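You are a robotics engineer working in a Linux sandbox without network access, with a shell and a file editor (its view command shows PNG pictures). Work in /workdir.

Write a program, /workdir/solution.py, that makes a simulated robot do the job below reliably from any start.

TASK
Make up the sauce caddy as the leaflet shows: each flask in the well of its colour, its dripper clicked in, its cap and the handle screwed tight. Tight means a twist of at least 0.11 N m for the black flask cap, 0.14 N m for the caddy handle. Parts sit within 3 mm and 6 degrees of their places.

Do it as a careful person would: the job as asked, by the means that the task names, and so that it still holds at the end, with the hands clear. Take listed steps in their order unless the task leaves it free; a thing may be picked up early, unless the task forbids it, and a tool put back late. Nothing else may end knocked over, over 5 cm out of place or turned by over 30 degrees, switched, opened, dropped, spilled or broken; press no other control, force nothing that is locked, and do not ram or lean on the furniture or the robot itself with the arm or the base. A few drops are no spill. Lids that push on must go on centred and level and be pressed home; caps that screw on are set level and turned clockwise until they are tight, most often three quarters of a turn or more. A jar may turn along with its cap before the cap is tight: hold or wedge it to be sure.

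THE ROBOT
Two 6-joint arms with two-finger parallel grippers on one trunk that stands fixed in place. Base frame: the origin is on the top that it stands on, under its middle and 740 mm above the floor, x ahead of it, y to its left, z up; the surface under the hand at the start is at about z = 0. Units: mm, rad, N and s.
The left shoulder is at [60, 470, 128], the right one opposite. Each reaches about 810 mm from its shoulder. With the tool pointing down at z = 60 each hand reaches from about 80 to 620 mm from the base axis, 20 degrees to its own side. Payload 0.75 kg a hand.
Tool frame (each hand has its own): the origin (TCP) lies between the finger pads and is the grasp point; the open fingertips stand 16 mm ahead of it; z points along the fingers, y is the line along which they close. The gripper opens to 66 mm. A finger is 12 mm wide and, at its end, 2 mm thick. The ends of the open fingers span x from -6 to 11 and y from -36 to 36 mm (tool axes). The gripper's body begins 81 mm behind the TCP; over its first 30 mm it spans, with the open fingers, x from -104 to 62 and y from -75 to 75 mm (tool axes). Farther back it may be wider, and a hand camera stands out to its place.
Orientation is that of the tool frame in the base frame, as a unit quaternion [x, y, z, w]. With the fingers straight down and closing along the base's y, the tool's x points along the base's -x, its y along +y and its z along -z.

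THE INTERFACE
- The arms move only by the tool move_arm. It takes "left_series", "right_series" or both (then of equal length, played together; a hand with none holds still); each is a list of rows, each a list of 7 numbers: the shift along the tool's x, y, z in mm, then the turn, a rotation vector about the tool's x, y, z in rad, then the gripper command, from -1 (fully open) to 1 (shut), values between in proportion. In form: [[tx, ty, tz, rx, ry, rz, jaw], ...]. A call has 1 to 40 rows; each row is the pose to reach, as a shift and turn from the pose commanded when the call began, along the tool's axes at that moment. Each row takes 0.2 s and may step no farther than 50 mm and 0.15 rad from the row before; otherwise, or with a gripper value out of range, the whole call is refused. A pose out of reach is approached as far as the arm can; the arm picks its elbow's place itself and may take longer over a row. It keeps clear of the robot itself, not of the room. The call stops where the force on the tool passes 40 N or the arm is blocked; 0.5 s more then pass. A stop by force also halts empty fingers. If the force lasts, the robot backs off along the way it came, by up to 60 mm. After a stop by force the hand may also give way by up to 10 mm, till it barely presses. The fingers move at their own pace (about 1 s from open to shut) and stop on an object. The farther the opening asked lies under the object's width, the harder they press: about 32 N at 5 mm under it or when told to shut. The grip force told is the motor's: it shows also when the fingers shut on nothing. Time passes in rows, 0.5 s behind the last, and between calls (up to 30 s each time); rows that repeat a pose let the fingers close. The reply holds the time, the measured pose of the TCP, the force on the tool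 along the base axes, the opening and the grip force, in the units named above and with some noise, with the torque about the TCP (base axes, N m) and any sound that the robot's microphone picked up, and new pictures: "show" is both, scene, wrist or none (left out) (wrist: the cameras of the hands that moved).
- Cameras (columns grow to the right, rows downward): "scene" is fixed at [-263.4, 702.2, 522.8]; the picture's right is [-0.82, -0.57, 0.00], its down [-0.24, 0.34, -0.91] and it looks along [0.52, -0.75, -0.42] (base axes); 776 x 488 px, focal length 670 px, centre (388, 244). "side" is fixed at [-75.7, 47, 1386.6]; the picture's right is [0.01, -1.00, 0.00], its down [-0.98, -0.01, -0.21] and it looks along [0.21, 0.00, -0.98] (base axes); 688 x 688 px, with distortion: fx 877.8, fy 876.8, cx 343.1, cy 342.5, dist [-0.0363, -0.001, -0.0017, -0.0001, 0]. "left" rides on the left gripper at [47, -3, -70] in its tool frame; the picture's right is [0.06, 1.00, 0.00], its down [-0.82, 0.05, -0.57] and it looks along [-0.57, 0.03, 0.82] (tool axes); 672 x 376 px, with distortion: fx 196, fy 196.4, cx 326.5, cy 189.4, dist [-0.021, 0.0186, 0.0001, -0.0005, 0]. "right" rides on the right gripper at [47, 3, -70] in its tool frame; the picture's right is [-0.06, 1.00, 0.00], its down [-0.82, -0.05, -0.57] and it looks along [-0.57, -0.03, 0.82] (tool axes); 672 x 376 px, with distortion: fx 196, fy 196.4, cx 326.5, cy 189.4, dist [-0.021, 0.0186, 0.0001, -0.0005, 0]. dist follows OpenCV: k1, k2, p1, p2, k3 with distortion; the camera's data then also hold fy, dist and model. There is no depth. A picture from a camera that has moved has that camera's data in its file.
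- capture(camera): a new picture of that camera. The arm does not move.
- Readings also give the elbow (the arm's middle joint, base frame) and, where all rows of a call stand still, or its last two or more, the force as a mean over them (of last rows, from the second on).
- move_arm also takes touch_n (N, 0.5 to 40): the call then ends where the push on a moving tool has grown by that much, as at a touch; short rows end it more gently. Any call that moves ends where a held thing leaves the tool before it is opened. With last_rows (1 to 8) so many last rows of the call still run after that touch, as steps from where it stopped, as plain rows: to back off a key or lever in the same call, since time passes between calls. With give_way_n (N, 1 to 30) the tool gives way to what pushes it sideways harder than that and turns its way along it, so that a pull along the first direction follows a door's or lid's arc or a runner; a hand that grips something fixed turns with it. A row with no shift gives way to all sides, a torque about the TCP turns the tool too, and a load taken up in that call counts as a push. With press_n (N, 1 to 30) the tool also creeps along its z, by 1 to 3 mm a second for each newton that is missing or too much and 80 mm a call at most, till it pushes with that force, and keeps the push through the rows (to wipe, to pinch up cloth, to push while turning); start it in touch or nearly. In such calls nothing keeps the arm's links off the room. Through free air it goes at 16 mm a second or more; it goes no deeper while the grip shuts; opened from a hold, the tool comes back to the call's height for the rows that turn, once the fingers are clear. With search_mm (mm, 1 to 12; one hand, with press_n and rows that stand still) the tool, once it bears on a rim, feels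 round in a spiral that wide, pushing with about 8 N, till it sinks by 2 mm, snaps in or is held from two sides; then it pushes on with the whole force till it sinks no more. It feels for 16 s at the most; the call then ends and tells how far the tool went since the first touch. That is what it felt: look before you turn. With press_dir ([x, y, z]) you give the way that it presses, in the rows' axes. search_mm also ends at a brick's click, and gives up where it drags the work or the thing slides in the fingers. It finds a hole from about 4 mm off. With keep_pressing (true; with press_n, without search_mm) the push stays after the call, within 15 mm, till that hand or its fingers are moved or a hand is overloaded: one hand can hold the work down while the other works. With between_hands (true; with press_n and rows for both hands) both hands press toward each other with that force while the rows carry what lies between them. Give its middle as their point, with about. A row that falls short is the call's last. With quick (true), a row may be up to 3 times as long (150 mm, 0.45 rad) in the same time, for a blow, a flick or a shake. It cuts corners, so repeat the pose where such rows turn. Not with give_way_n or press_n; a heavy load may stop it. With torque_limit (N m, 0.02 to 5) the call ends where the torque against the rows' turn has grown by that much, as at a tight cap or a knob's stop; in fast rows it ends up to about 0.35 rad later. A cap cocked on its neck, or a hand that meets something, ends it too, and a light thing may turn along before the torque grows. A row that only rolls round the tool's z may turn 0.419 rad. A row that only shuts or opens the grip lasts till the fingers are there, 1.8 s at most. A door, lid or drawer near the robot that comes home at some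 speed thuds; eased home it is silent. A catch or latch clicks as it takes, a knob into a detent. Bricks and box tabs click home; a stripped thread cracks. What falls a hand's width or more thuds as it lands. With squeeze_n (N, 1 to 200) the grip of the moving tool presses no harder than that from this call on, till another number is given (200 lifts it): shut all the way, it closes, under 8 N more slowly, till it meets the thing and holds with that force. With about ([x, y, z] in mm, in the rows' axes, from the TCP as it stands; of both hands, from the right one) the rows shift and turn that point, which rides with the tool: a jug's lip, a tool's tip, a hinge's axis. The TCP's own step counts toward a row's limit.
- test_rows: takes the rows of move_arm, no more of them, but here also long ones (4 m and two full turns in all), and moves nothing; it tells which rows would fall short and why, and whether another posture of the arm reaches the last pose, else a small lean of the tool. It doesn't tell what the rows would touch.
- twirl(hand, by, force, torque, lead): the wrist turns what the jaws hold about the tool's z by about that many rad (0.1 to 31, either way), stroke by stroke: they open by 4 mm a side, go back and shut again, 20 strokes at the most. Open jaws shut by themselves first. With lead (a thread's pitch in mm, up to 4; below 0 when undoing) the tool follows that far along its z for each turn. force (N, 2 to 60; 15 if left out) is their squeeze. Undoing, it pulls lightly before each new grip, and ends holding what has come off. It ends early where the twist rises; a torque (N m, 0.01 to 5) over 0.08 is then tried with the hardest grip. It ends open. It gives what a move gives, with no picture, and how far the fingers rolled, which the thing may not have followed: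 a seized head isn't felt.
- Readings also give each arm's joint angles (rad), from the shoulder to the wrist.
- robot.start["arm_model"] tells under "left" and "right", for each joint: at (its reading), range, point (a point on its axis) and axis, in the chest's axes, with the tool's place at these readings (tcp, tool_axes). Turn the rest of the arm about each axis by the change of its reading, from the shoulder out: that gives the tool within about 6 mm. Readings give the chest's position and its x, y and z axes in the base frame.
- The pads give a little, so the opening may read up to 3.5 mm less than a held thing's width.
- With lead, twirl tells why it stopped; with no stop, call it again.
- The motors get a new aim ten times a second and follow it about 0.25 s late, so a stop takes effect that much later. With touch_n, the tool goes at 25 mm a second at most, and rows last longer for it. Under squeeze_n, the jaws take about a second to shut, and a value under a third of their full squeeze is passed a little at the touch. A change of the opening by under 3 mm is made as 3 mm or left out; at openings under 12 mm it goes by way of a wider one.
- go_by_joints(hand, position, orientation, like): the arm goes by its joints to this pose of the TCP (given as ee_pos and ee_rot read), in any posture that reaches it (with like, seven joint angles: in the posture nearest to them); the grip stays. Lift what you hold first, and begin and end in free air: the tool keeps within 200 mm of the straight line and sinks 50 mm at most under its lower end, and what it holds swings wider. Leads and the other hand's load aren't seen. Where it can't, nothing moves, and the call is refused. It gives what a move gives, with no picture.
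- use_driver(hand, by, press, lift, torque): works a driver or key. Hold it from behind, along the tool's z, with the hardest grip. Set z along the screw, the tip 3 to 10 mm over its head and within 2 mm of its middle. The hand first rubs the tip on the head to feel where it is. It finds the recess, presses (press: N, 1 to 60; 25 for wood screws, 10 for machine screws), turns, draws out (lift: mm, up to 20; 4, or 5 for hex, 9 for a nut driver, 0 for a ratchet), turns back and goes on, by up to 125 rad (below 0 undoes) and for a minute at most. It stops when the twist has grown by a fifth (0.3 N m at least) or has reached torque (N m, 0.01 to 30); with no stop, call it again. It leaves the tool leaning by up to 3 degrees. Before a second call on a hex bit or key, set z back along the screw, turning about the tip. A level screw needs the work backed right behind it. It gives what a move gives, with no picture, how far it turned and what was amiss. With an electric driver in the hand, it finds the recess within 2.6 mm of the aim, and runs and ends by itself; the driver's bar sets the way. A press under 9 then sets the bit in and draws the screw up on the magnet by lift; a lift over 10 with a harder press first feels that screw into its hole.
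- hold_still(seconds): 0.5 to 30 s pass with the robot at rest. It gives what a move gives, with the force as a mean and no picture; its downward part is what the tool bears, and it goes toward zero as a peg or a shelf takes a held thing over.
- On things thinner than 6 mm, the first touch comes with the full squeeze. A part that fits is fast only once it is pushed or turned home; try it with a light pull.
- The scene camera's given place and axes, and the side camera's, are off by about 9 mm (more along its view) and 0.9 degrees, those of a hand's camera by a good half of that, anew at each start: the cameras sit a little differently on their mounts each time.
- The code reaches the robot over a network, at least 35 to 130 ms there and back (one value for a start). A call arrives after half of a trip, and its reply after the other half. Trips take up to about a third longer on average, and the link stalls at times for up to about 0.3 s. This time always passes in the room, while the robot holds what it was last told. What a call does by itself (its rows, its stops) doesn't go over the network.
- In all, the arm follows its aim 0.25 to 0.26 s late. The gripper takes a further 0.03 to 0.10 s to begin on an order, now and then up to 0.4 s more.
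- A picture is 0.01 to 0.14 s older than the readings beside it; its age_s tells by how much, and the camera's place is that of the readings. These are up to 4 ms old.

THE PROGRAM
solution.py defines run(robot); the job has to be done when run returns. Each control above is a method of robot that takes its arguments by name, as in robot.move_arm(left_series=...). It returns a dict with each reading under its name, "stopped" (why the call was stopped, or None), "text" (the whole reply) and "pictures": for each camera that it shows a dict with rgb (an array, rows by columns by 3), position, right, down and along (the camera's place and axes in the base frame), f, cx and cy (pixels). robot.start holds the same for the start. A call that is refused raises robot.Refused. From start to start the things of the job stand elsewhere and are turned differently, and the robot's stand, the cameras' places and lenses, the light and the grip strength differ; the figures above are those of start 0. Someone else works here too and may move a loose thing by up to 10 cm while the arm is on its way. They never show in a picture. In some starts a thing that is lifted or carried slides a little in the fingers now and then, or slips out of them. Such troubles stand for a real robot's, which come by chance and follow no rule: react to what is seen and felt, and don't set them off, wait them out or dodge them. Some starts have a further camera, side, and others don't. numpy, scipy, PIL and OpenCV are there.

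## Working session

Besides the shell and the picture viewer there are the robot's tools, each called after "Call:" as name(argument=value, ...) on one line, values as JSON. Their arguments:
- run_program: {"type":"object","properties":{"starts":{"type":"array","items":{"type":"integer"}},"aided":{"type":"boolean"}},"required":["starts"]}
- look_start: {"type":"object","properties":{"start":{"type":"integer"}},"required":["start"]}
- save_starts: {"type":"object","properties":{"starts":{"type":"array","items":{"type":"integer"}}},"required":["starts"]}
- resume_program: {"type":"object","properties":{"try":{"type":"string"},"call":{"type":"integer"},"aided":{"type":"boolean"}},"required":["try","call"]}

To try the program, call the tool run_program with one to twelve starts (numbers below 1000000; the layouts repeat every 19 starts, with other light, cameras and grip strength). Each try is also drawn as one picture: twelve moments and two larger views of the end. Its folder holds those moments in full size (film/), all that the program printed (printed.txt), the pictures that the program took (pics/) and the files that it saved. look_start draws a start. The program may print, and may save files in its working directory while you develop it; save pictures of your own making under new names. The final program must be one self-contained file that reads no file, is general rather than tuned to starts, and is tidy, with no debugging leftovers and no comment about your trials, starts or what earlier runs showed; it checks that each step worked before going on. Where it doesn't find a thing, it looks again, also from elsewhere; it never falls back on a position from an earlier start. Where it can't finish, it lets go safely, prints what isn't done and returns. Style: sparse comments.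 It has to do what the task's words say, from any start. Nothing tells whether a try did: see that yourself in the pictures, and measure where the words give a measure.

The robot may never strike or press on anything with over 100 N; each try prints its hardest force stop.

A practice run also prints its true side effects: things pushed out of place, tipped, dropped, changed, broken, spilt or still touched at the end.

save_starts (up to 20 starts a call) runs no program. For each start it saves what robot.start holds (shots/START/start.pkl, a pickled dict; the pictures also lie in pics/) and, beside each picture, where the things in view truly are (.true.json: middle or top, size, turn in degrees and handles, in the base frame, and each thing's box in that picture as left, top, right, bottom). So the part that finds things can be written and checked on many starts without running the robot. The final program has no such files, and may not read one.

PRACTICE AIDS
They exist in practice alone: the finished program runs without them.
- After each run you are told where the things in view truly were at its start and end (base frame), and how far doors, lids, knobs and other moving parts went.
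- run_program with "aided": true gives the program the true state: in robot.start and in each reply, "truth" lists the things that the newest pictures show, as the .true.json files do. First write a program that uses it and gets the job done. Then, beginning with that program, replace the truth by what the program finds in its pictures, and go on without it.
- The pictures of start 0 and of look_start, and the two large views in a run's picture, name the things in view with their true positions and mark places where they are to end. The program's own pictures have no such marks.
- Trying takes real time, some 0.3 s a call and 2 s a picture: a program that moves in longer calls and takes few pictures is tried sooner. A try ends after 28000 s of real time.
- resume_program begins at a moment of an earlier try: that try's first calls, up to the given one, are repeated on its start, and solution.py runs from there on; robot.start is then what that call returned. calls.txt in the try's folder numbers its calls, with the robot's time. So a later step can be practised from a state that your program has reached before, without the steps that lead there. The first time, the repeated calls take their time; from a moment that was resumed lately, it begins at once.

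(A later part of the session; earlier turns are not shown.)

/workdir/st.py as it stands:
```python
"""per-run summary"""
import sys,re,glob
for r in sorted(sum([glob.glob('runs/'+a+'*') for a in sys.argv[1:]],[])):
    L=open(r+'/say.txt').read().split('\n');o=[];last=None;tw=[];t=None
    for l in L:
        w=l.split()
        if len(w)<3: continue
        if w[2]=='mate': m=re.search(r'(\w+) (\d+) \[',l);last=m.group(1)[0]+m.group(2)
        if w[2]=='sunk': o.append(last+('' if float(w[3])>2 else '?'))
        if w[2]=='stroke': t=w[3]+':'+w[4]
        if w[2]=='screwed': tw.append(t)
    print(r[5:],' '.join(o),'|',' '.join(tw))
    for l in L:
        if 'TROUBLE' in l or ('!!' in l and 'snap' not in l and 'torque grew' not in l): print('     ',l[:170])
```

Call:
run_program(starts=[113,100,103,105,107,108,101,102,104,110,112,99], aided=true)

```text
start 113: the program ran to its end; ended at 1318 s after 684 calls; force stops 0; side effects: none; picture: runs/037_start113/film.png
truly, at the start (base frame, mm): sauce caddy middle [297.0, 59.0, 20.0], turned -8.0 degrees; red sauce flask middle [245.0, 412.0, 62.0], turned -86.0 degrees; yellow sauce flask middle [209.0, 249.0, 62.0], turned -72.0 degrees; green sauce flask middle [320.0, 262.0, 62.0], turned -179.0 degrees; brown sauce flask middle [386.0, 385.0, 62.0], turned 145.0 degrees; white dripper middle [393.0, -63.0, 34.0], turned -95.0 degrees; black flask cap middle [334.0, -298.0, 16.0], turned 180.0 degrees; white dripper middle [389.0, -104.0, 34.0], turned -95.0 degrees; black flask cap middle [255.0, -146.0, 16.0], turned -81.0 degrees; white dripper middle [386.0, -146.0, 34.0], turned -95.0 degrees; black flask cap middle [520.0, -189.0, 16.0], turned -178.0 degrees; white dripper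 middle [382.0, -188.0, 34.0], turned -95.0 degrees; black flask cap middle [274.0, -308.0, 16.0], turned 99.0 degrees; caddy handle middle [126.0, -172.0, 10.0], turned 102.0 degrees; dripper holder middle [386.0, -146.0, 15.0], turned -95.0 degrees; leaflet middle [645.0, 107.0, 133.0], turned -101.0 degrees
truly, at the end (base frame, mm): sauce caddy middle [297.0, 57.0, 20.0], turned -8.0 degrees; red sauce flask middle [266.0, 99.0, 70.0], turned 169.0 degrees; yellow sauce flask middle [339.0, 89.0, 70.0], turned -11.0 degrees; green sauce flask middle [255.0, 26.0, 70.0], turned 79.0 degrees; brown sauce flask middle [328.0, 15.0, 70.0], turned 79.0 degrees; white dripper middle [339.0, 89.0, 136.0], turned -89.0 degrees; black flask cap middle [328.0, 15.0, 135.0], turned -146.0 degrees; white dripper middle [255.0, 26.0, 136.0], turned 66.0 degrees; black flask cap middle [339.0, 89.0, 135.0], turned -67.0 degrees; white dripper middle [328.0, 15.0, 136.0], turned -75.0 degrees; black flask cap middle [266.0, 99.0, 135.0], turned -142.0 degrees; white dripper middle [266.0, 99.0, 136.0], turned -72.0 degrees; black flask cap middle [255.0, 26.0, 135.0], turned 133.0 degrees; caddy handle middle [297.0, 57.0, 115.0], turned -112.0 degrees; dripper holder middle [384.0, -150.0, 15.0], turned -95.0 degrees
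missing []
cpu 83 calls 684

start 100: the program ran to its end; ended at 1342 s after 679 calls; force stops 0; side effects: none; picture: runs/037_start100/film.png
truly, at the start (base frame, mm): sauce caddy middle [327.0, -84.0, 20.0], turned 169.0 degrees; red sauce flask middle [110.0, -55.0, 62.0], turned -175.0 degrees; yellow sauce flask middle [359.0, 178.0, 62.0], turned 87.0 degrees; green sauce flask middle [216.0, 61.0, 62.0], turned -119.0 degrees; brown sauce flask middle [84.0, 64.0, 62.0], turned 32.0 degrees; white dripper middle [274.0, -218.0, 34.0], turned -66.0 degrees; black flask cap middle [177.0, -110.0, 16.0], turned 166.0 degrees; white dripper middle [291.0, -256.0, 34.0], turned -66.0 degrees; black flask cap middle [189.0, -185.0, 16.0], turned -12.0 degrees; white dripper middle [307.0, -295.0, 34.0], turned -66.0 degrees; black flask cap middle [163.0, -277.0, 16.0], turned 15.0 degrees; white dripper middle [324.0, -333.0, 34.0], turned -66.0 degrees; black flask cap middle [447.0, -331.0, 16.0], turned 33.0 degrees; caddy handle middle [261.0, -459.0, 10.0], turned 35.0 degrees; dripper holder middle [307.0, -295.0, 15.0], turned -66.0 degrees; leaflet middle [618.0, -63.0, 133.0], turned -94.0 degrees
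truly, at the end (base frame, mm): sauce caddy middle [328.0, -82.0, 20.0], turned 169.0 degrees; red sauce flask middle [357.0, -125.0, 70.0], turned 79.0 degrees; yellow sauce flask middle [284.0, -112.0, 70.0], turned -13.0 degrees; green sauce flask middle [371.0, -53.0, 70.0], turned -14.0 degrees; brown sauce flask middle [298.0, -39.0, 70.0], turned 76.0 degrees; white dripper middle [357.0, -125.0, 136.0], turned -10.0 degrees; black flask cap middle [357.0, -125.0, 135.0], turned 74.0 degrees; white dripper middle [284.0, -112.0, 136.0], turned -44.0 degrees; black flask cap middle [298.0, -39.0, 135.0], turned -51.0 degrees; white dripper middle [371.0, -53.0, 136.0], turned 31.0 degrees; black flask cap middle [371.0, -53.0, 135.0], turned 121.0 degrees; white dripper middle [298.0, -39.0, 136.0], turned -29.0 degrees; black flask cap middle [284.0, -112.0, 135.0], turned 83.0 degrees; caddy handle middle [328.0, -82.0, 115.0], turned 124.0 degrees; dripper holder middle [304.0, -298.0, 15.0], turned -66.0 degrees
missing []
cpu 123 calls 679

start 103: the program ran to its end; ended at 1425 s after 725 calls; force stops 0; side effects: none; picture: runs/037_start103/film.png
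truly, at the start (base frame, mm): sauce caddy middle [314.0, -30.0, 20.0], turned -10.0 degrees; red sauce flask middle [233.0, 200.0, 62.0], turned 143.0 degrees; yellow sauce flask middle [283.0, 313.0, 62.0], turned -144.0 degrees; green sauce flask middle [252.0, 97.0, 62.0], turned 74.0 degrees; brown sauce flask middle [77.0, 139.0, 62.0], turned -108.0 degrees; white dripper middle [270.0, -171.0, 34.0], turned -90.0 degrees; black flask cap middle [189.0, -342.0, 16.0], turned -147.0 degrees; white dripper middle [270.0, -213.0, 34.0], turned -90.0 degrees; black flask cap middle [382.0, -246.0, 16.0], turned 13.0 degrees; white dripper middle [270.0, -255.0, 34.0], turned -90.0 degrees; black flask cap middle [187.0, -203.0, 16.0], turned 155.0 degrees; white dripper middle [270.0, -297.0, 34.0], turned -90.0 degrees; black flask cap middle [223.0, -417.0, 16.0], turned -155.0 degrees; caddy handle middle [13.0, -150.0, 10.0], turned -116.0 degrees; dripper holder middle [270.0, -255.0, 15.0], turned -90.0 degrees
truly, at the end (base frame, mm): sauce caddy middle [314.0, -30.0, 20.0], turned -10.0 degrees; red sauce flask middle [284.0, 13.0, 70.0], turned 77.0 degrees; yellow sauce flask middle [357.0, 0.0, 70.0], turned 169.0 degrees; green sauce flask middle [271.0, -60.0, 70.0], turned 77.0 degrees; brown sauce flask middle [344.0, -73.0, 70.0], turned -103.0 degrees; white dripper middle [284.0, 13.0, 136.0], turned -88.0 degrees; black flask cap middle [344.0, -73.0, 135.0], turned -131.0 degrees; white dripper middle [271.0, -60.0, 136.0], turned -88.0 degrees; black flask cap middle [357.0, 0.0, 135.0], turned 45.0 degrees; white dripper middle [344.0, -73.0, 136.0], turned -72.0 degrees; black flask cap middle [284.0, 13.0, 135.0], turned 142.0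 degrees; white dripper middle [357.0, 0.0, 136.0], turned -71.0 degrees; black flask cap middle [271.0, -60.0, 135.0], turned -122.0 degrees; caddy handle middle [314.0, -30.0, 115.0], turned -145.0 degrees; dripper holder middle [267.0, -260.0, 15.0], turned -89.0 degrees
missing []
cpu 130 calls 725

start 105: the program ran to its end; ended at 2458 s after 1273 calls; force stops 0; side effects: none; picture: runs/037_start105/film.png
truly, at the start (base frame, mm): sauce caddy middle [313.0, -7.0, 20.0], turned 165.0 degrees; red sauce flask middle [205.0, 203.0, 62.0], turned 3.0 degrees; yellow sauce flask middle [310.0, 158.0, 62.0], turned -148.0 degrees; green sauce flask middle [-1.0, 170.0, 62.0], turned -41.0 degrees; brown sauce flask middle [120.0, 182.0, 62.0], turned 93.0 degrees; white dripper middle [212.0, -181.0, 34.0], turned -97.0 degrees; black flask cap middle [357.0, -181.0, 16.0], turned -112.0 degrees; white dripper middle [206.0, -222.0, 34.0], turned -97.0 degrees; black flask cap middle [97.0, -332.0, 16.0], turned -10.0 degrees; white dripper middle [201.0, -264.0, 34.0], turned -97.0 degrees; black flask cap middle [179.0, -64.0, 16.0], turned 88.0 degrees; white dripper middle [196.0, -306.0, 34.0], turned -97.0 degrees; black flask cap middle [92.0, -116.0, 16.0], turned -30.0 degrees; caddy handle middle [244.0, -290.0, 10.0], turned -29.0 degrees; leaflet middle [549.0, -118.0, 133.0], turned -91.0 degrees; dripper holder middle [201.0, -264.0, 15.0], turned -97.0 degrees
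truly, at the end (base frame, mm): sauce caddy middle [313.0, -8.0, 20.0], turned 163.0 degrees; red sauce flask middle [338.0, -54.0, 70.0], turned -19.0 degrees; yellow sauce flask middle [267.0, -33.0, 70.0], turned -108.0 degrees; green sauce flask middle [360.0, 16.0, 70.0], turned 72.0 degrees; brown sauce flask middle [289.0, 38.0, 70.0], turned 161.0 degrees; white dripper middle [267.0, -33.0, 136.0], turned -108.0 degrees; black flask cap middle [338.0, -54.0, 135.0], turned -87.0 degrees; white dripper middle [338.0, -54.0, 136.0], turned -110.0 degrees; black flask cap middle [267.0, -33.0, 135.0], turned -27.0 degrees; white dripper middle [289.0, 38.0, 136.0], turned -95.0 degrees; black flask cap middle [289.0, 38.0, 135.0], turned 175.0 degrees; white dripper middle [360.0, 16.0, 136.0], turned -94.0 degrees; black flask cap middle [360.0, 16.0, 135.0], turned 57.0 degrees; caddy handle middle [313.0, -8.0, 115.0], turned -166.0 degrees; dripper holder middle [202.0, -268.0, 15.0], turned -97.0 degrees
599 something has slipped out of the left hand
769 the handle is not where it was
963 the handle does not go into its place
1040 the handle is not where it was
missing []
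cpu 179 calls 1273

start 107: the program ran to its end; ended at 1363 s after 670 calls; force stops 0; side effects: none; picture: runs/037_start107/film.png
truly, at the start (base frame, mm): sauce caddy middle [309.0, 67.0, 20.0], turned -91.0 degrees; red sauce flask middle [332.0, 231.0, 62.0], turned -22.0 degrees; yellow sauce flask middle [248.0, 183.0, 62.0], turned 6.0 degrees; green sauce flask middle [141.0, 296.0, 62.0], turned -23.0 degrees; brown sauce flask middle [394.0, 325.0, 62.0], turned 133.0 degrees; white dripper middle [370.0, -71.0, 34.0], turned -90.0 degrees; black flask cap middle [174.0, -164.0, 16.0], turned 28.0 degrees; white dripper middle [370.0, -113.0, 34.0], turned -90.0 degrees; black flask cap middle [89.0, -218.0, 16.0], turned -107.0 degrees; white dripper middle [370.0, -155.0, 34.0], turned -90.0 degrees; black flask cap middle [255.0, -233.0, 16.0], turned 17.0 degrees; white dripper middle [370.0, -197.0, 34.0], turned -90.0 degrees; black flask cap middle [353.0, -295.0, 16.0], turned -9.0 degrees; caddy handle middle [463.0, 19.0, 10.0], turned -38.0 degrees; dripper holder middle [370.0, -155.0, 15.0], turned -90.0 degrees; leaflet middle [641.0, -16.0, 133.0], turned -90.0 degrees
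truly, at the end (base frame, mm): sauce caddy middle [309.0, 67.0, 20.0], turned -92.0 degrees; red sauce flask middle [347.0, 102.0, 70.0], turned -95.0 degrees; yellow sauce flask middle [346.0, 28.0, 70.0], turned -2.0 degrees; green sauce flask middle [273.0, 105.0, 70.0], turned -5.0 degrees; brown sauce flask middle [271.0, 31.0, 70.0], turned 176.0 degrees; white dripper middle [273.0, 105.0, 136.0], turned -49.0 degrees; black flask cap middle [347.0, 102.0, 135.0], turned 54.0 degrees; white dripper middle [347.0, 102.0, 136.0], turned -79.0 degrees; black flask cap middle [273.0, 105.0, 135.0], turned 51.0 degrees; white dripper middle [346.0, 28.0, 136.0], turned -76.0 degrees; black flask cap middle [271.0, 31.0, 135.0], turned 28.0 degrees; white dripper middle [271.0, 31.0, 136.0], turned -65.0 degrees; black flask cap middle [346.0, 28.0, 135.0], turned -5.0 degrees; caddy handle middle [309.0, 67.0, 115.0], turned -92.0 degrees; dripper holder middle [367.0, -157.0, 15.0], turned -90.0 degrees
missing []
cpu 85 calls 670

start 108: the program ran to its end; ended at 1624 s after 813 calls; force stops 0; side effects: none; picture: runs/037_start108/film.png
truly, at the start (base frame, mm): sauce caddy middle [323.0, -29.0, 20.0], turned -88.0 degrees; red sauce flask middle [445.0, 17.0, 62.0], turned 112.0 degrees; yellow sauce flask middle [298.0, 108.0, 62.0], turned 9.0 degrees; green sauce flask middle [280.0, 274.0, 62.0], turned -94.0 degrees; brown sauce flask middle [445.0, -117.0, 62.0], turned -144.0 degrees; white dripper middle [351.0, -149.0, 34.0], turned -88.0 degrees; black flask cap middle [164.0, -244.0, 16.0], turned -38.0 degrees; white dripper middle [353.0, -191.0, 34.0], turned -88.0 degrees; black flask cap middle [235.0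, -377.0, 16.0], turned -67.0 degrees; white dripper middle [354.0, -233.0, 34.0], turned -88.0 degrees; black flask cap middle [187.0, -183.0, 16.0], turned -180.0 degrees; white dripper middle [356.0, -275.0, 34.0], turned -88.0 degrees; black flask cap middle [229.0, -273.0, 16.0], turned -66.0 degrees; caddy handle middle [425.0, -412.0, 10.0], turned -116.0 degrees; dripper holder middle [354.0, -233.0, 15.0], turned -88.0 degrees; leaflet middle [641.0, 37.0, 133.0], turned -98.0 degrees
truly, at the end (base frame, mm): sauce caddy middle [324.0, -30.0, 20.0], turned -89.0 degrees; red sauce flask middle [361.0, 8.0, 70.0], turned 90.0 degrees; yellow sauce flask middle [362.0, -66.0, 70.0], turned -2.0 degrees; green sauce flask middle [286.0, 7.0, 70.0], turned 179.0 degrees; brown sauce flask middle [288.0, -67.0, 70.0], turned -91.0 degrees; white dripper middle [361.0, 8.0, 136.0], turned -74.0 degrees; black flask cap middle [362.0, -66.0, 135.0], turned -55.0 degrees; white dripper middle [288.0, -67.0, 136.0], turned -61.0 degrees; black flask cap middle [286.0, 7.0, 135.0], turned -158.0 degrees; white dripper middle [362.0, -66.0, 136.0], turned -76.0 degrees; black flask cap middle [288.0, -67.0, 135.0], turned 177.0 degrees; white dripper middle [286.0, 7.0, 136.0], turned 74.0 degrees; black flask cap middle [361.0, 8.0, 135.0], turned -52.0 degrees; caddy handle middle [324.0, -30.0, 115.0], turned 136.0 degrees; dripper holder middle [350.0, -235.0, 15.0], turned -87.0 degrees
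396 the cap is not where it was
missing []
cpu 140 calls 813

start 101: the program ran to its end; ended at 3312 s after 1698 calls; force stops 0; side effects: none; picture: runs/037_start101/film.png
truly, at the start (base frame, mm): sauce caddy middle [419.0, 85.0, 20.0], turned 100.0 degrees; red sauce flask middle [462.0, 229.0, 62.0], turned 170.0 degrees; yellow sauce flask middle [457.0, 336.0, 62.0], turned -69.0 degrees; green sauce flask middle [216.0, 49.0, 62.0], turned 60.0 degrees; brown sauce flask middle [350.0, 348.0, 62.0], turned 158.0 degrees; white dripper middle [431.0, -47.0, 34.0], turned -89.0 degrees; black flask cap middle [359.0, -225.0, 16.0], turned -173.0 degrees; white dripper middle [432.0, -89.0, 34.0], turned -89.0 degrees; black flask cap middle [197.0, -333.0, 16.0], turned 119.0 degrees; white dripper middle [433.0, -131.0, 34.0], turned -89.0 degrees; black flask cap middle [275.0, -192.0, 16.0], turned 47.0 degrees; white dripper middle [434.0, -173.0, 34.0], turned -89.0 degrees; black flask cap middle [202.0, -200.0, 16.0], turned -39.0 degrees; caddy handle middle [273.0, -287.0, 10.0], turned -76.0 degrees; dripper holder middle [433.0, -131.0, 15.0], turned -89.0 degrees; leaflet middle [656.0, 77.0, 133.0], turned -91.0 degrees
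truly, at the end (base frame, mm): sauce caddy middle [420.0, 89.0, 20.0], turned 102.0 degrees; red sauce flask middle [391.0, 45.0, 70.0], turned -171.0 degrees; yellow sauce flask middle [376.0, 118.0, 70.0], turned -170.0 degrees; green sauce flask middle [464.0, 60.0, 70.0], turned 9.0 degrees; brown sauce flask middle [449.0, 132.0, 70.0], turned 99.0 degrees; white dripper middle [464.0, 60.0, 136.0], turned -51.0 degrees; black flask cap middle [391.0, 45.0, 135.0], turned 31.0 degrees; white dripper middle [449.0, 132.0, 136.0], turned -50.0 degrees; black flask cap middle [376.0, 118.0, 135.0], turned 33.0 degrees; white dripper middle [391.0, 45.0, 136.0], turned -81.0 degrees; black flask cap middle [464.0, 60.0, 135.0], turned 63.0 degrees; white dripper middle [376.0, 118.0, 136.0], turned 174.0 degrees; black flask cap middle [449.0, 132.0, 135.0], turned -29.0 degrees; caddy handle middle [420.0, 89.0, 115.0], turned 132.0 degrees
942 the handle does not go into its place
1095 the handle does not go into its place
1307 the handle does not go into its place
1461 the handle does not go into its place
1481 the handle is not where it was
missing []
cpu 234 calls 1698

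start 102: the program ran to its end; ended at 1301 s after 662 calls; force stops 0; side effects: none; picture: runs/037_start102/film.png
truly, at the start (base frame, mm): sauce caddy middle [320.0, 71.0, 20.0], turned -91.0 degrees; red sauce flask middle [313.0, 268.0, 62.0], turned -41.0 degrees; yellow sauce flask middle [399.0, 327.0, 62.0], turned -160.0 degrees; green sauce flask middle [298.0, 367.0, 62.0], turned -44.0 degrees; brown sauce flask middle [439.0, -5.0, 62.0], turned -84.0 degrees; white dripper middle [362.0, -61.0, 34.0], turned -92.0 degrees; black flask cap middle [457.0, 81.0, 16.0], turned 83.0 degrees; white dripper middle [361.0, -103.0, 34.0], turned -92.0 degrees; black flask cap middle [107.0, -175.0, 16.0], turned 83.0 degrees; white dripper middle [360.0, -145.0, 34.0], turned -92.0 degrees; black flask cap middle [430.0, -343.0, 16.0], turned -96.0 degrees; white dripper middle [359.0, -187.0, 34.0], turned -92.0 degrees; black flask cap middle [470.0, -237.0, 16.0], turned 85.0 degrees; caddy handle middle [207.0, -379.0, 10.0], turned -126.0 degrees; dripper holder middle [360.0, -145.0, 15.0], turned -92.0 degrees; leaflet middle [619.0, 17.0, 133.0], turned -97.0 degrees
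truly, at the end (base frame, mm): sauce caddy middle [320.0, 69.0, 20.0], turned -92.0 degrees; red sauce flask middle [358.0, 105.0, 70.0], turned -94.0 degrees; yellow sauce flask middle [356.0, 31.0, 70.0], turned 86.0 degrees; green sauce flask middle [284.0, 107.0, 70.0], turned -94.0 degrees; brown sauce flask middle [282.0, 33.0, 70.0], turned -94.0 degrees; white dripper middle [284.0, 107.0, 136.0], turned -93.0 degrees; black flask cap middle [358.0, 105.0, 135.0], turned 31.0 degrees; white dripper middle [358.0, 105.0, 136.0], turned -64.0 degrees; black flask cap middle [284.0, 107.0, 135.0], turned 108.0 degrees; white dripper middle [282.0, 33.0, 136.0], turned -80.0 degrees; black flask cap middle [282.0, 33.0, 135.0], turned -56.0 degrees; white dripper middle [356.0, 31.0, 136.0], turned -79.0 degrees; black flask cap middle [356.0, 31.0, 135.0], turned 111.0 degrees; caddy handle middle [320.0, 69.0, 115.0], turned -137.0 degrees; dripper holder middle [357.0, -146.0, 15.0], turned -92.0 degrees
missing []
cpu 86 calls 662

start 104: the program ran to its end; ended at 2161 s after 951 calls; force stops 0; side effects: none; picture: runs/037_start104/film.png
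truly, at the start (base frame, mm): sauce caddy middle [413.0, 64.0, 20.0], turned -111.0 degrees; red sauce flask middle [452.0, 288.0, 62.0], turned 180.0 degrees; yellow sauce flask middle [344.0, 231.0, 62.0], turned 144.0 degrees; green sauce flask middle [227.0, 147.0, 62.0], turned 101.0 degrees; brown sauce flask middle [257.0, 376.0, 62.0], turned -64.0 degrees; white dripper middle [370.0, -71.0, 34.0], turned -90.0 degrees; black flask cap middle [219.0, -273.0, 16.0], turned 37.0 degrees; white dripper middle [370.0, -113.0, 34.0], turned -90.0 degrees; black flask cap middle [507.0, -109.0, 16.0], turned 3.0 degrees; white dripper middle [370.0, -155.0, 34.0], turned -90.0 degrees; black flask cap middle [495.0, -292.0, 16.0], turned -17.0 degrees; white dripper middle [370.0, -197.0, 34.0], turned -90.0 degrees; black flask cap middle [501.0, -224.0, 16.0], turned -140.0 degrees; caddy handle middle [238.0, -331.0, 10.0], turned -73.0 degrees; dripper holder middle [370.0, -155.0, 15.0], turned -90.0 degrees; leaflet middle [666.0, 162.0, 133.0], turned -86.0 degrees
truly, at the end (base frame, mm): sauce caddy middle [413.0, 64.0, 20.0], turned -111.0 degrees; red sauce flask middle [461.0, 84.0, 70.0], turned 159.0 degrees; yellow sauce flask middle [434.0, 16.0, 70.0], turned 156.0 degrees; green sauce flask middle [392.0, 112.0, 70.0], turned 156.0 degrees; brown sauce flask middle [365.0, 43.0, 70.0], turned -24.0 degrees; white dripper middle [461.0, 84.0, 136.0], turned -115.0 degrees; black flask cap middle [461.0, 84.0, 142.0], turned 170.0 degrees; white dripper middle [392.0, 112.0, 136.0], turned -84.0 degrees; black flask cap middle [434.0, 16.0, 135.0], turned 24.0 degrees; white dripper middle [434.0, 16.0, 136.0], turned -55.0 degrees;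 black flask cap middle [365.0, 43.0, 135.0], turned 30.0 degrees; white dripper middle [365.0, 43.0, 136.0], turned -85.0 degrees; black flask cap middle [392.0, 112.0, 135.0], turned -16.0 degrees; caddy handle middle [238.0, -331.0, 10.0], turned -73.0 degrees; leaflet middle [666.0, 162.0, 133.0], turned -86.0 degrees; dripper holder middle [367.0, -153.0, 15.0], turned -90.0 degrees
309 the cap is not where it was
690 the cap is out of reach
726 the cap is out of reach
765 the cap is out of reach
799 the cap is out of reach
839 the cap is out of reach
879 the cap is out of reach
911 the cap is out of reach
951 the cap is out of reach
gave up
cpu 418 calls 951

start 110: the program ran to its end; ended at 1320 s after 661 calls; force stops 0; side effects: none; picture: runs/037_start110/film.png
truly, at the start (base frame, mm): sauce caddy middle [196.0, 79.0, 20.0], turned -98.0 degrees; red sauce flask middle [189.0, 283.0, 62.0], turned 129.0 degrees; yellow sauce flask middle [292.0, 397.0, 62.0], turned 164.0 degrees; green sauce flask middle [131.0, 203.0, 62.0], turned 174.0 degrees; brown sauce flask middle [334.0, 211.0, 62.0], turned 177.0 degrees; white dripper middle [265.0, -50.0, 34.0], turned -90.0 degrees; black flask cap middle [431.0, -206.0, 16.0], turned -171.0 degrees; white dripper middle [265.0, -92.0, 34.0], turned -90.0 degrees; black flask cap middle [352.0, -178.0, 16.0], turned 56.0 degrees; white dripper middle [265.0, -134.0, 34.0], turned -90.0 degrees; black flask cap middle [51.0, -175.0, 16.0], turned 20.0 degrees; white dripper middle [265.0, -176.0, 34.0], turned -90.0 degrees; black flask cap middle [120.0, -89.0, 16.0], turned 161.0 degrees; caddy handle middle [178.0, -284.0, 10.0], turned -178.0 degrees; dripper holder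 middle [265.0, -134.0, 15.0], turned -90.0 degrees; leaflet middle [538.0, 66.0, 133.0], turned -77.0 degrees
truly, at the end (base frame, mm): sauce caddy middle [195.0, 76.0, 20.0], turned -97.0 degrees; red sauce flask middle [236.0, 108.0, 70.0], turned 80.0 degrees; yellow sauce flask middle [227.0, 35.0, 70.0], turned 80.0 degrees; green sauce flask middle [163.0, 118.0, 70.0], turned 170.0 degrees; brown sauce flask middle [153.0, 44.0, 70.0], turned 171.0 degrees; white dripper middle [163.0, 118.0, 136.0], turned 5.0 degrees; black flask cap middle [163.0, 118.0, 135.0], turned -123.0 degrees; white dripper middle [236.0, 108.0, 136.0], turned -85.0 degrees; black flask cap middle [153.0, 44.0, 135.0], turned -35.0 degrees; white dripper middle [153.0, 44.0, 136.0], turned 141.0 degrees; black flask cap middle [227.0, 35.0, 135.0], turned -5.0 degrees; white dripper middle [227.0, 35.0, 136.0], turned -85.0 degrees; black flask cap middle [236.0, 108.0, 135.0], turned 106.0 degrees; caddy handle middle [195.0, 76.0, 115.0], turned -112.0 degrees; dripper holder middle [265.0, -134.0, 15.0], turned -90.0 degrees
missing []
cpu 85 calls 661

start 112: the program ran to its end; ended at 1411 s after 730 calls; force stops 0; side effects: none; picture: runs/037_start112/film.png
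truly, at the start (base frame, mm): sauce caddy middle [314.0, 58.0, 20.0], turned -97.0 degrees; red sauce flask middle [171.0, 300.0, 62.0], turned 76.0 degrees; yellow sauce flask middle [461.0, 1.0, 62.0], turned -89.0 degrees; green sauce flask middle [301.0, 373.0, 62.0], turned 60.0 degrees; brown sauce flask middle [172.0, 189.0, 62.0], turned 122.0 degrees; white dripper middle [375.0, -65.0, 34.0], turned -88.0 degrees; black flask cap middle [205.0, -273.0, 16.0], turned 50.0 degrees; white dripper middle [376.0, -107.0, 34.0], turned -88.0 degrees; black flask cap middle [297.0, 224.0, 16.0], turned -178.0 degrees; white dripper middle [378.0, -149.0, 34.0], turned -88.0 degrees; black flask cap middle [164.0, -17.0, 16.0], turned 107.0 degrees; white dripper middle [379.0, -191.0, 34.0], turned -88.0 degrees; black flask cap middle [527.0, -189.0, 16.0], turned -152.0 degrees; caddy handle middle [367.0, -363.0, 10.0], turned -90.0 degrees; dripper holder middle [378.0, -149.0, 15.0], turned -88.0 degrees; leaflet middle [633.0, 203.0, 133.0], turned -83.0 degrees
truly, at the end (base frame, mm): sauce caddy middle [313.0, 57.0, 20.0], turned -98.0 degrees; red sauce flask middle [355.0, 89.0, 70.0], turned -10.0 degrees; yellow sauce flask middle [345.0, 16.0, 70.0], turned -100.0 degrees; green sauce flask middle [282.0, 99.0, 70.0], turned -10.0 degrees; brown sauce flask middle [272.0, 26.0, 70.0], turned 170.0 degrees; white dripper middle [355.0, 89.0, 136.0], turned -56.0 degrees; black flask cap middle [272.0, 26.0, 135.0], turned 54.0 degrees; white dripper middle [282.0, 99.0, 136.0], turned -103.0 degrees; black flask cap middle [282.0, 99.0, 135.0], turned 147.0 degrees; white dripper middle [345.0, 16.0, 136.0], turned -86.0 degrees; black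 flask cap middle [355.0, 89.0, 135.0], turned 125.0 degrees; white dripper middle [272.0, 26.0, 136.0], turned -71.0 degrees; black flask cap middle [345.0, 16.0, 135.0], turned -118.0 degrees; caddy handle middle [313.0, 57.0, 115.0], turned -24.0 degrees; dripper holder middle [377.0, -152.0, 15.0], turned -88.0 degrees
missing []
cpu 85 calls 730

start 99: the program ran to its end; ended at 1348 s after 697 calls; force stops 0; side effects: none; picture: runs/037_start99/film.png
truly, at the start (base frame, mm): sauce caddy middle [292.0, 14.0, 20.0], turned -85.0 degrees; red sauce flask middle [149.0, 93.0, 62.0], turned 70.0 degrees; yellow sauce flask middle [314.0, 299.0, 62.0], turned 70.0 degrees; green sauce flask middle [304.0, 205.0, 62.0], turned 20.0 degrees; brown sauce flask middle [101.0, 273.0, 62.0], turned -109.0 degrees; white dripper middle [286.0, -112.0, 34.0], turned -86.0 degrees; black flask cap middle [146.0, -97.0, 16.0], turned -178.0 degrees; white dripper middle [289.0, -154.0, 34.0], turned -86.0 degrees; black flask cap middle [136.0, -343.0, 16.0], turned -32.0 degrees; white dripper middle [292.0, -196.0, 34.0], turned -86.0 degrees; black flask cap middle [450.0, -382.0, 16.0], turned -43.0 degrees; white dripper middle [295.0, -238.0, 34.0], turned -86.0 degrees; black flask cap middle [64.0, -267.0, 16.0], turned 110.0 degrees; caddy handle middle [379.0, -238.0, 10.0], turned 179.0 degrees; leaflet middle [500.0, 109.0, 133.0], turned -86.0 degrees; dripper holder middle [292.0, -196.0, 15.0], turned -86.0 degrees
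truly, at the end (base frame, mm): sauce caddy middle [291.0, 12.0, 20.0], turned -87.0 degrees; red sauce flask middle [325.0, 51.0, 70.0], turned 91.0 degrees; yellow sauce flask middle [330.0, -23.0, 70.0], turned 1.0 degrees; green sauce flask middle [252.0, 47.0, 70.0], turned 1.0 degrees; brown sauce flask middle [256.0, -26.0, 70.0], turned -89.0 degrees; white dripper middle [252.0, 47.0, 136.0], turned -89.0 degrees; black flask cap middle [325.0, 51.0, 135.0], turned -174.0 degrees; white dripper middle [325.0, 51.0, 136.0], turned -73.0 degrees; black flask cap middle [256.0, -26.0, 135.0], turned -31.0 degrees; white dripper middle [256.0, -26.0, 136.0], turned -74.0 degrees; black flask cap middle [330.0, -23.0, 135.0], turned 128.0 degrees; white dripper middle [330.0, -23.0, 136.0], turned -74.0 degrees; black flask cap middle [252.0, 47.0, 135.0], turned 80.0 degrees; caddy handle middle [291.0, 12.0, 115.0], turned 61.0 degrees; dripper holder middle [291.0, -199.0, 15.0], turned -85.0 degrees
missing []
cpu 87 calls 697
```

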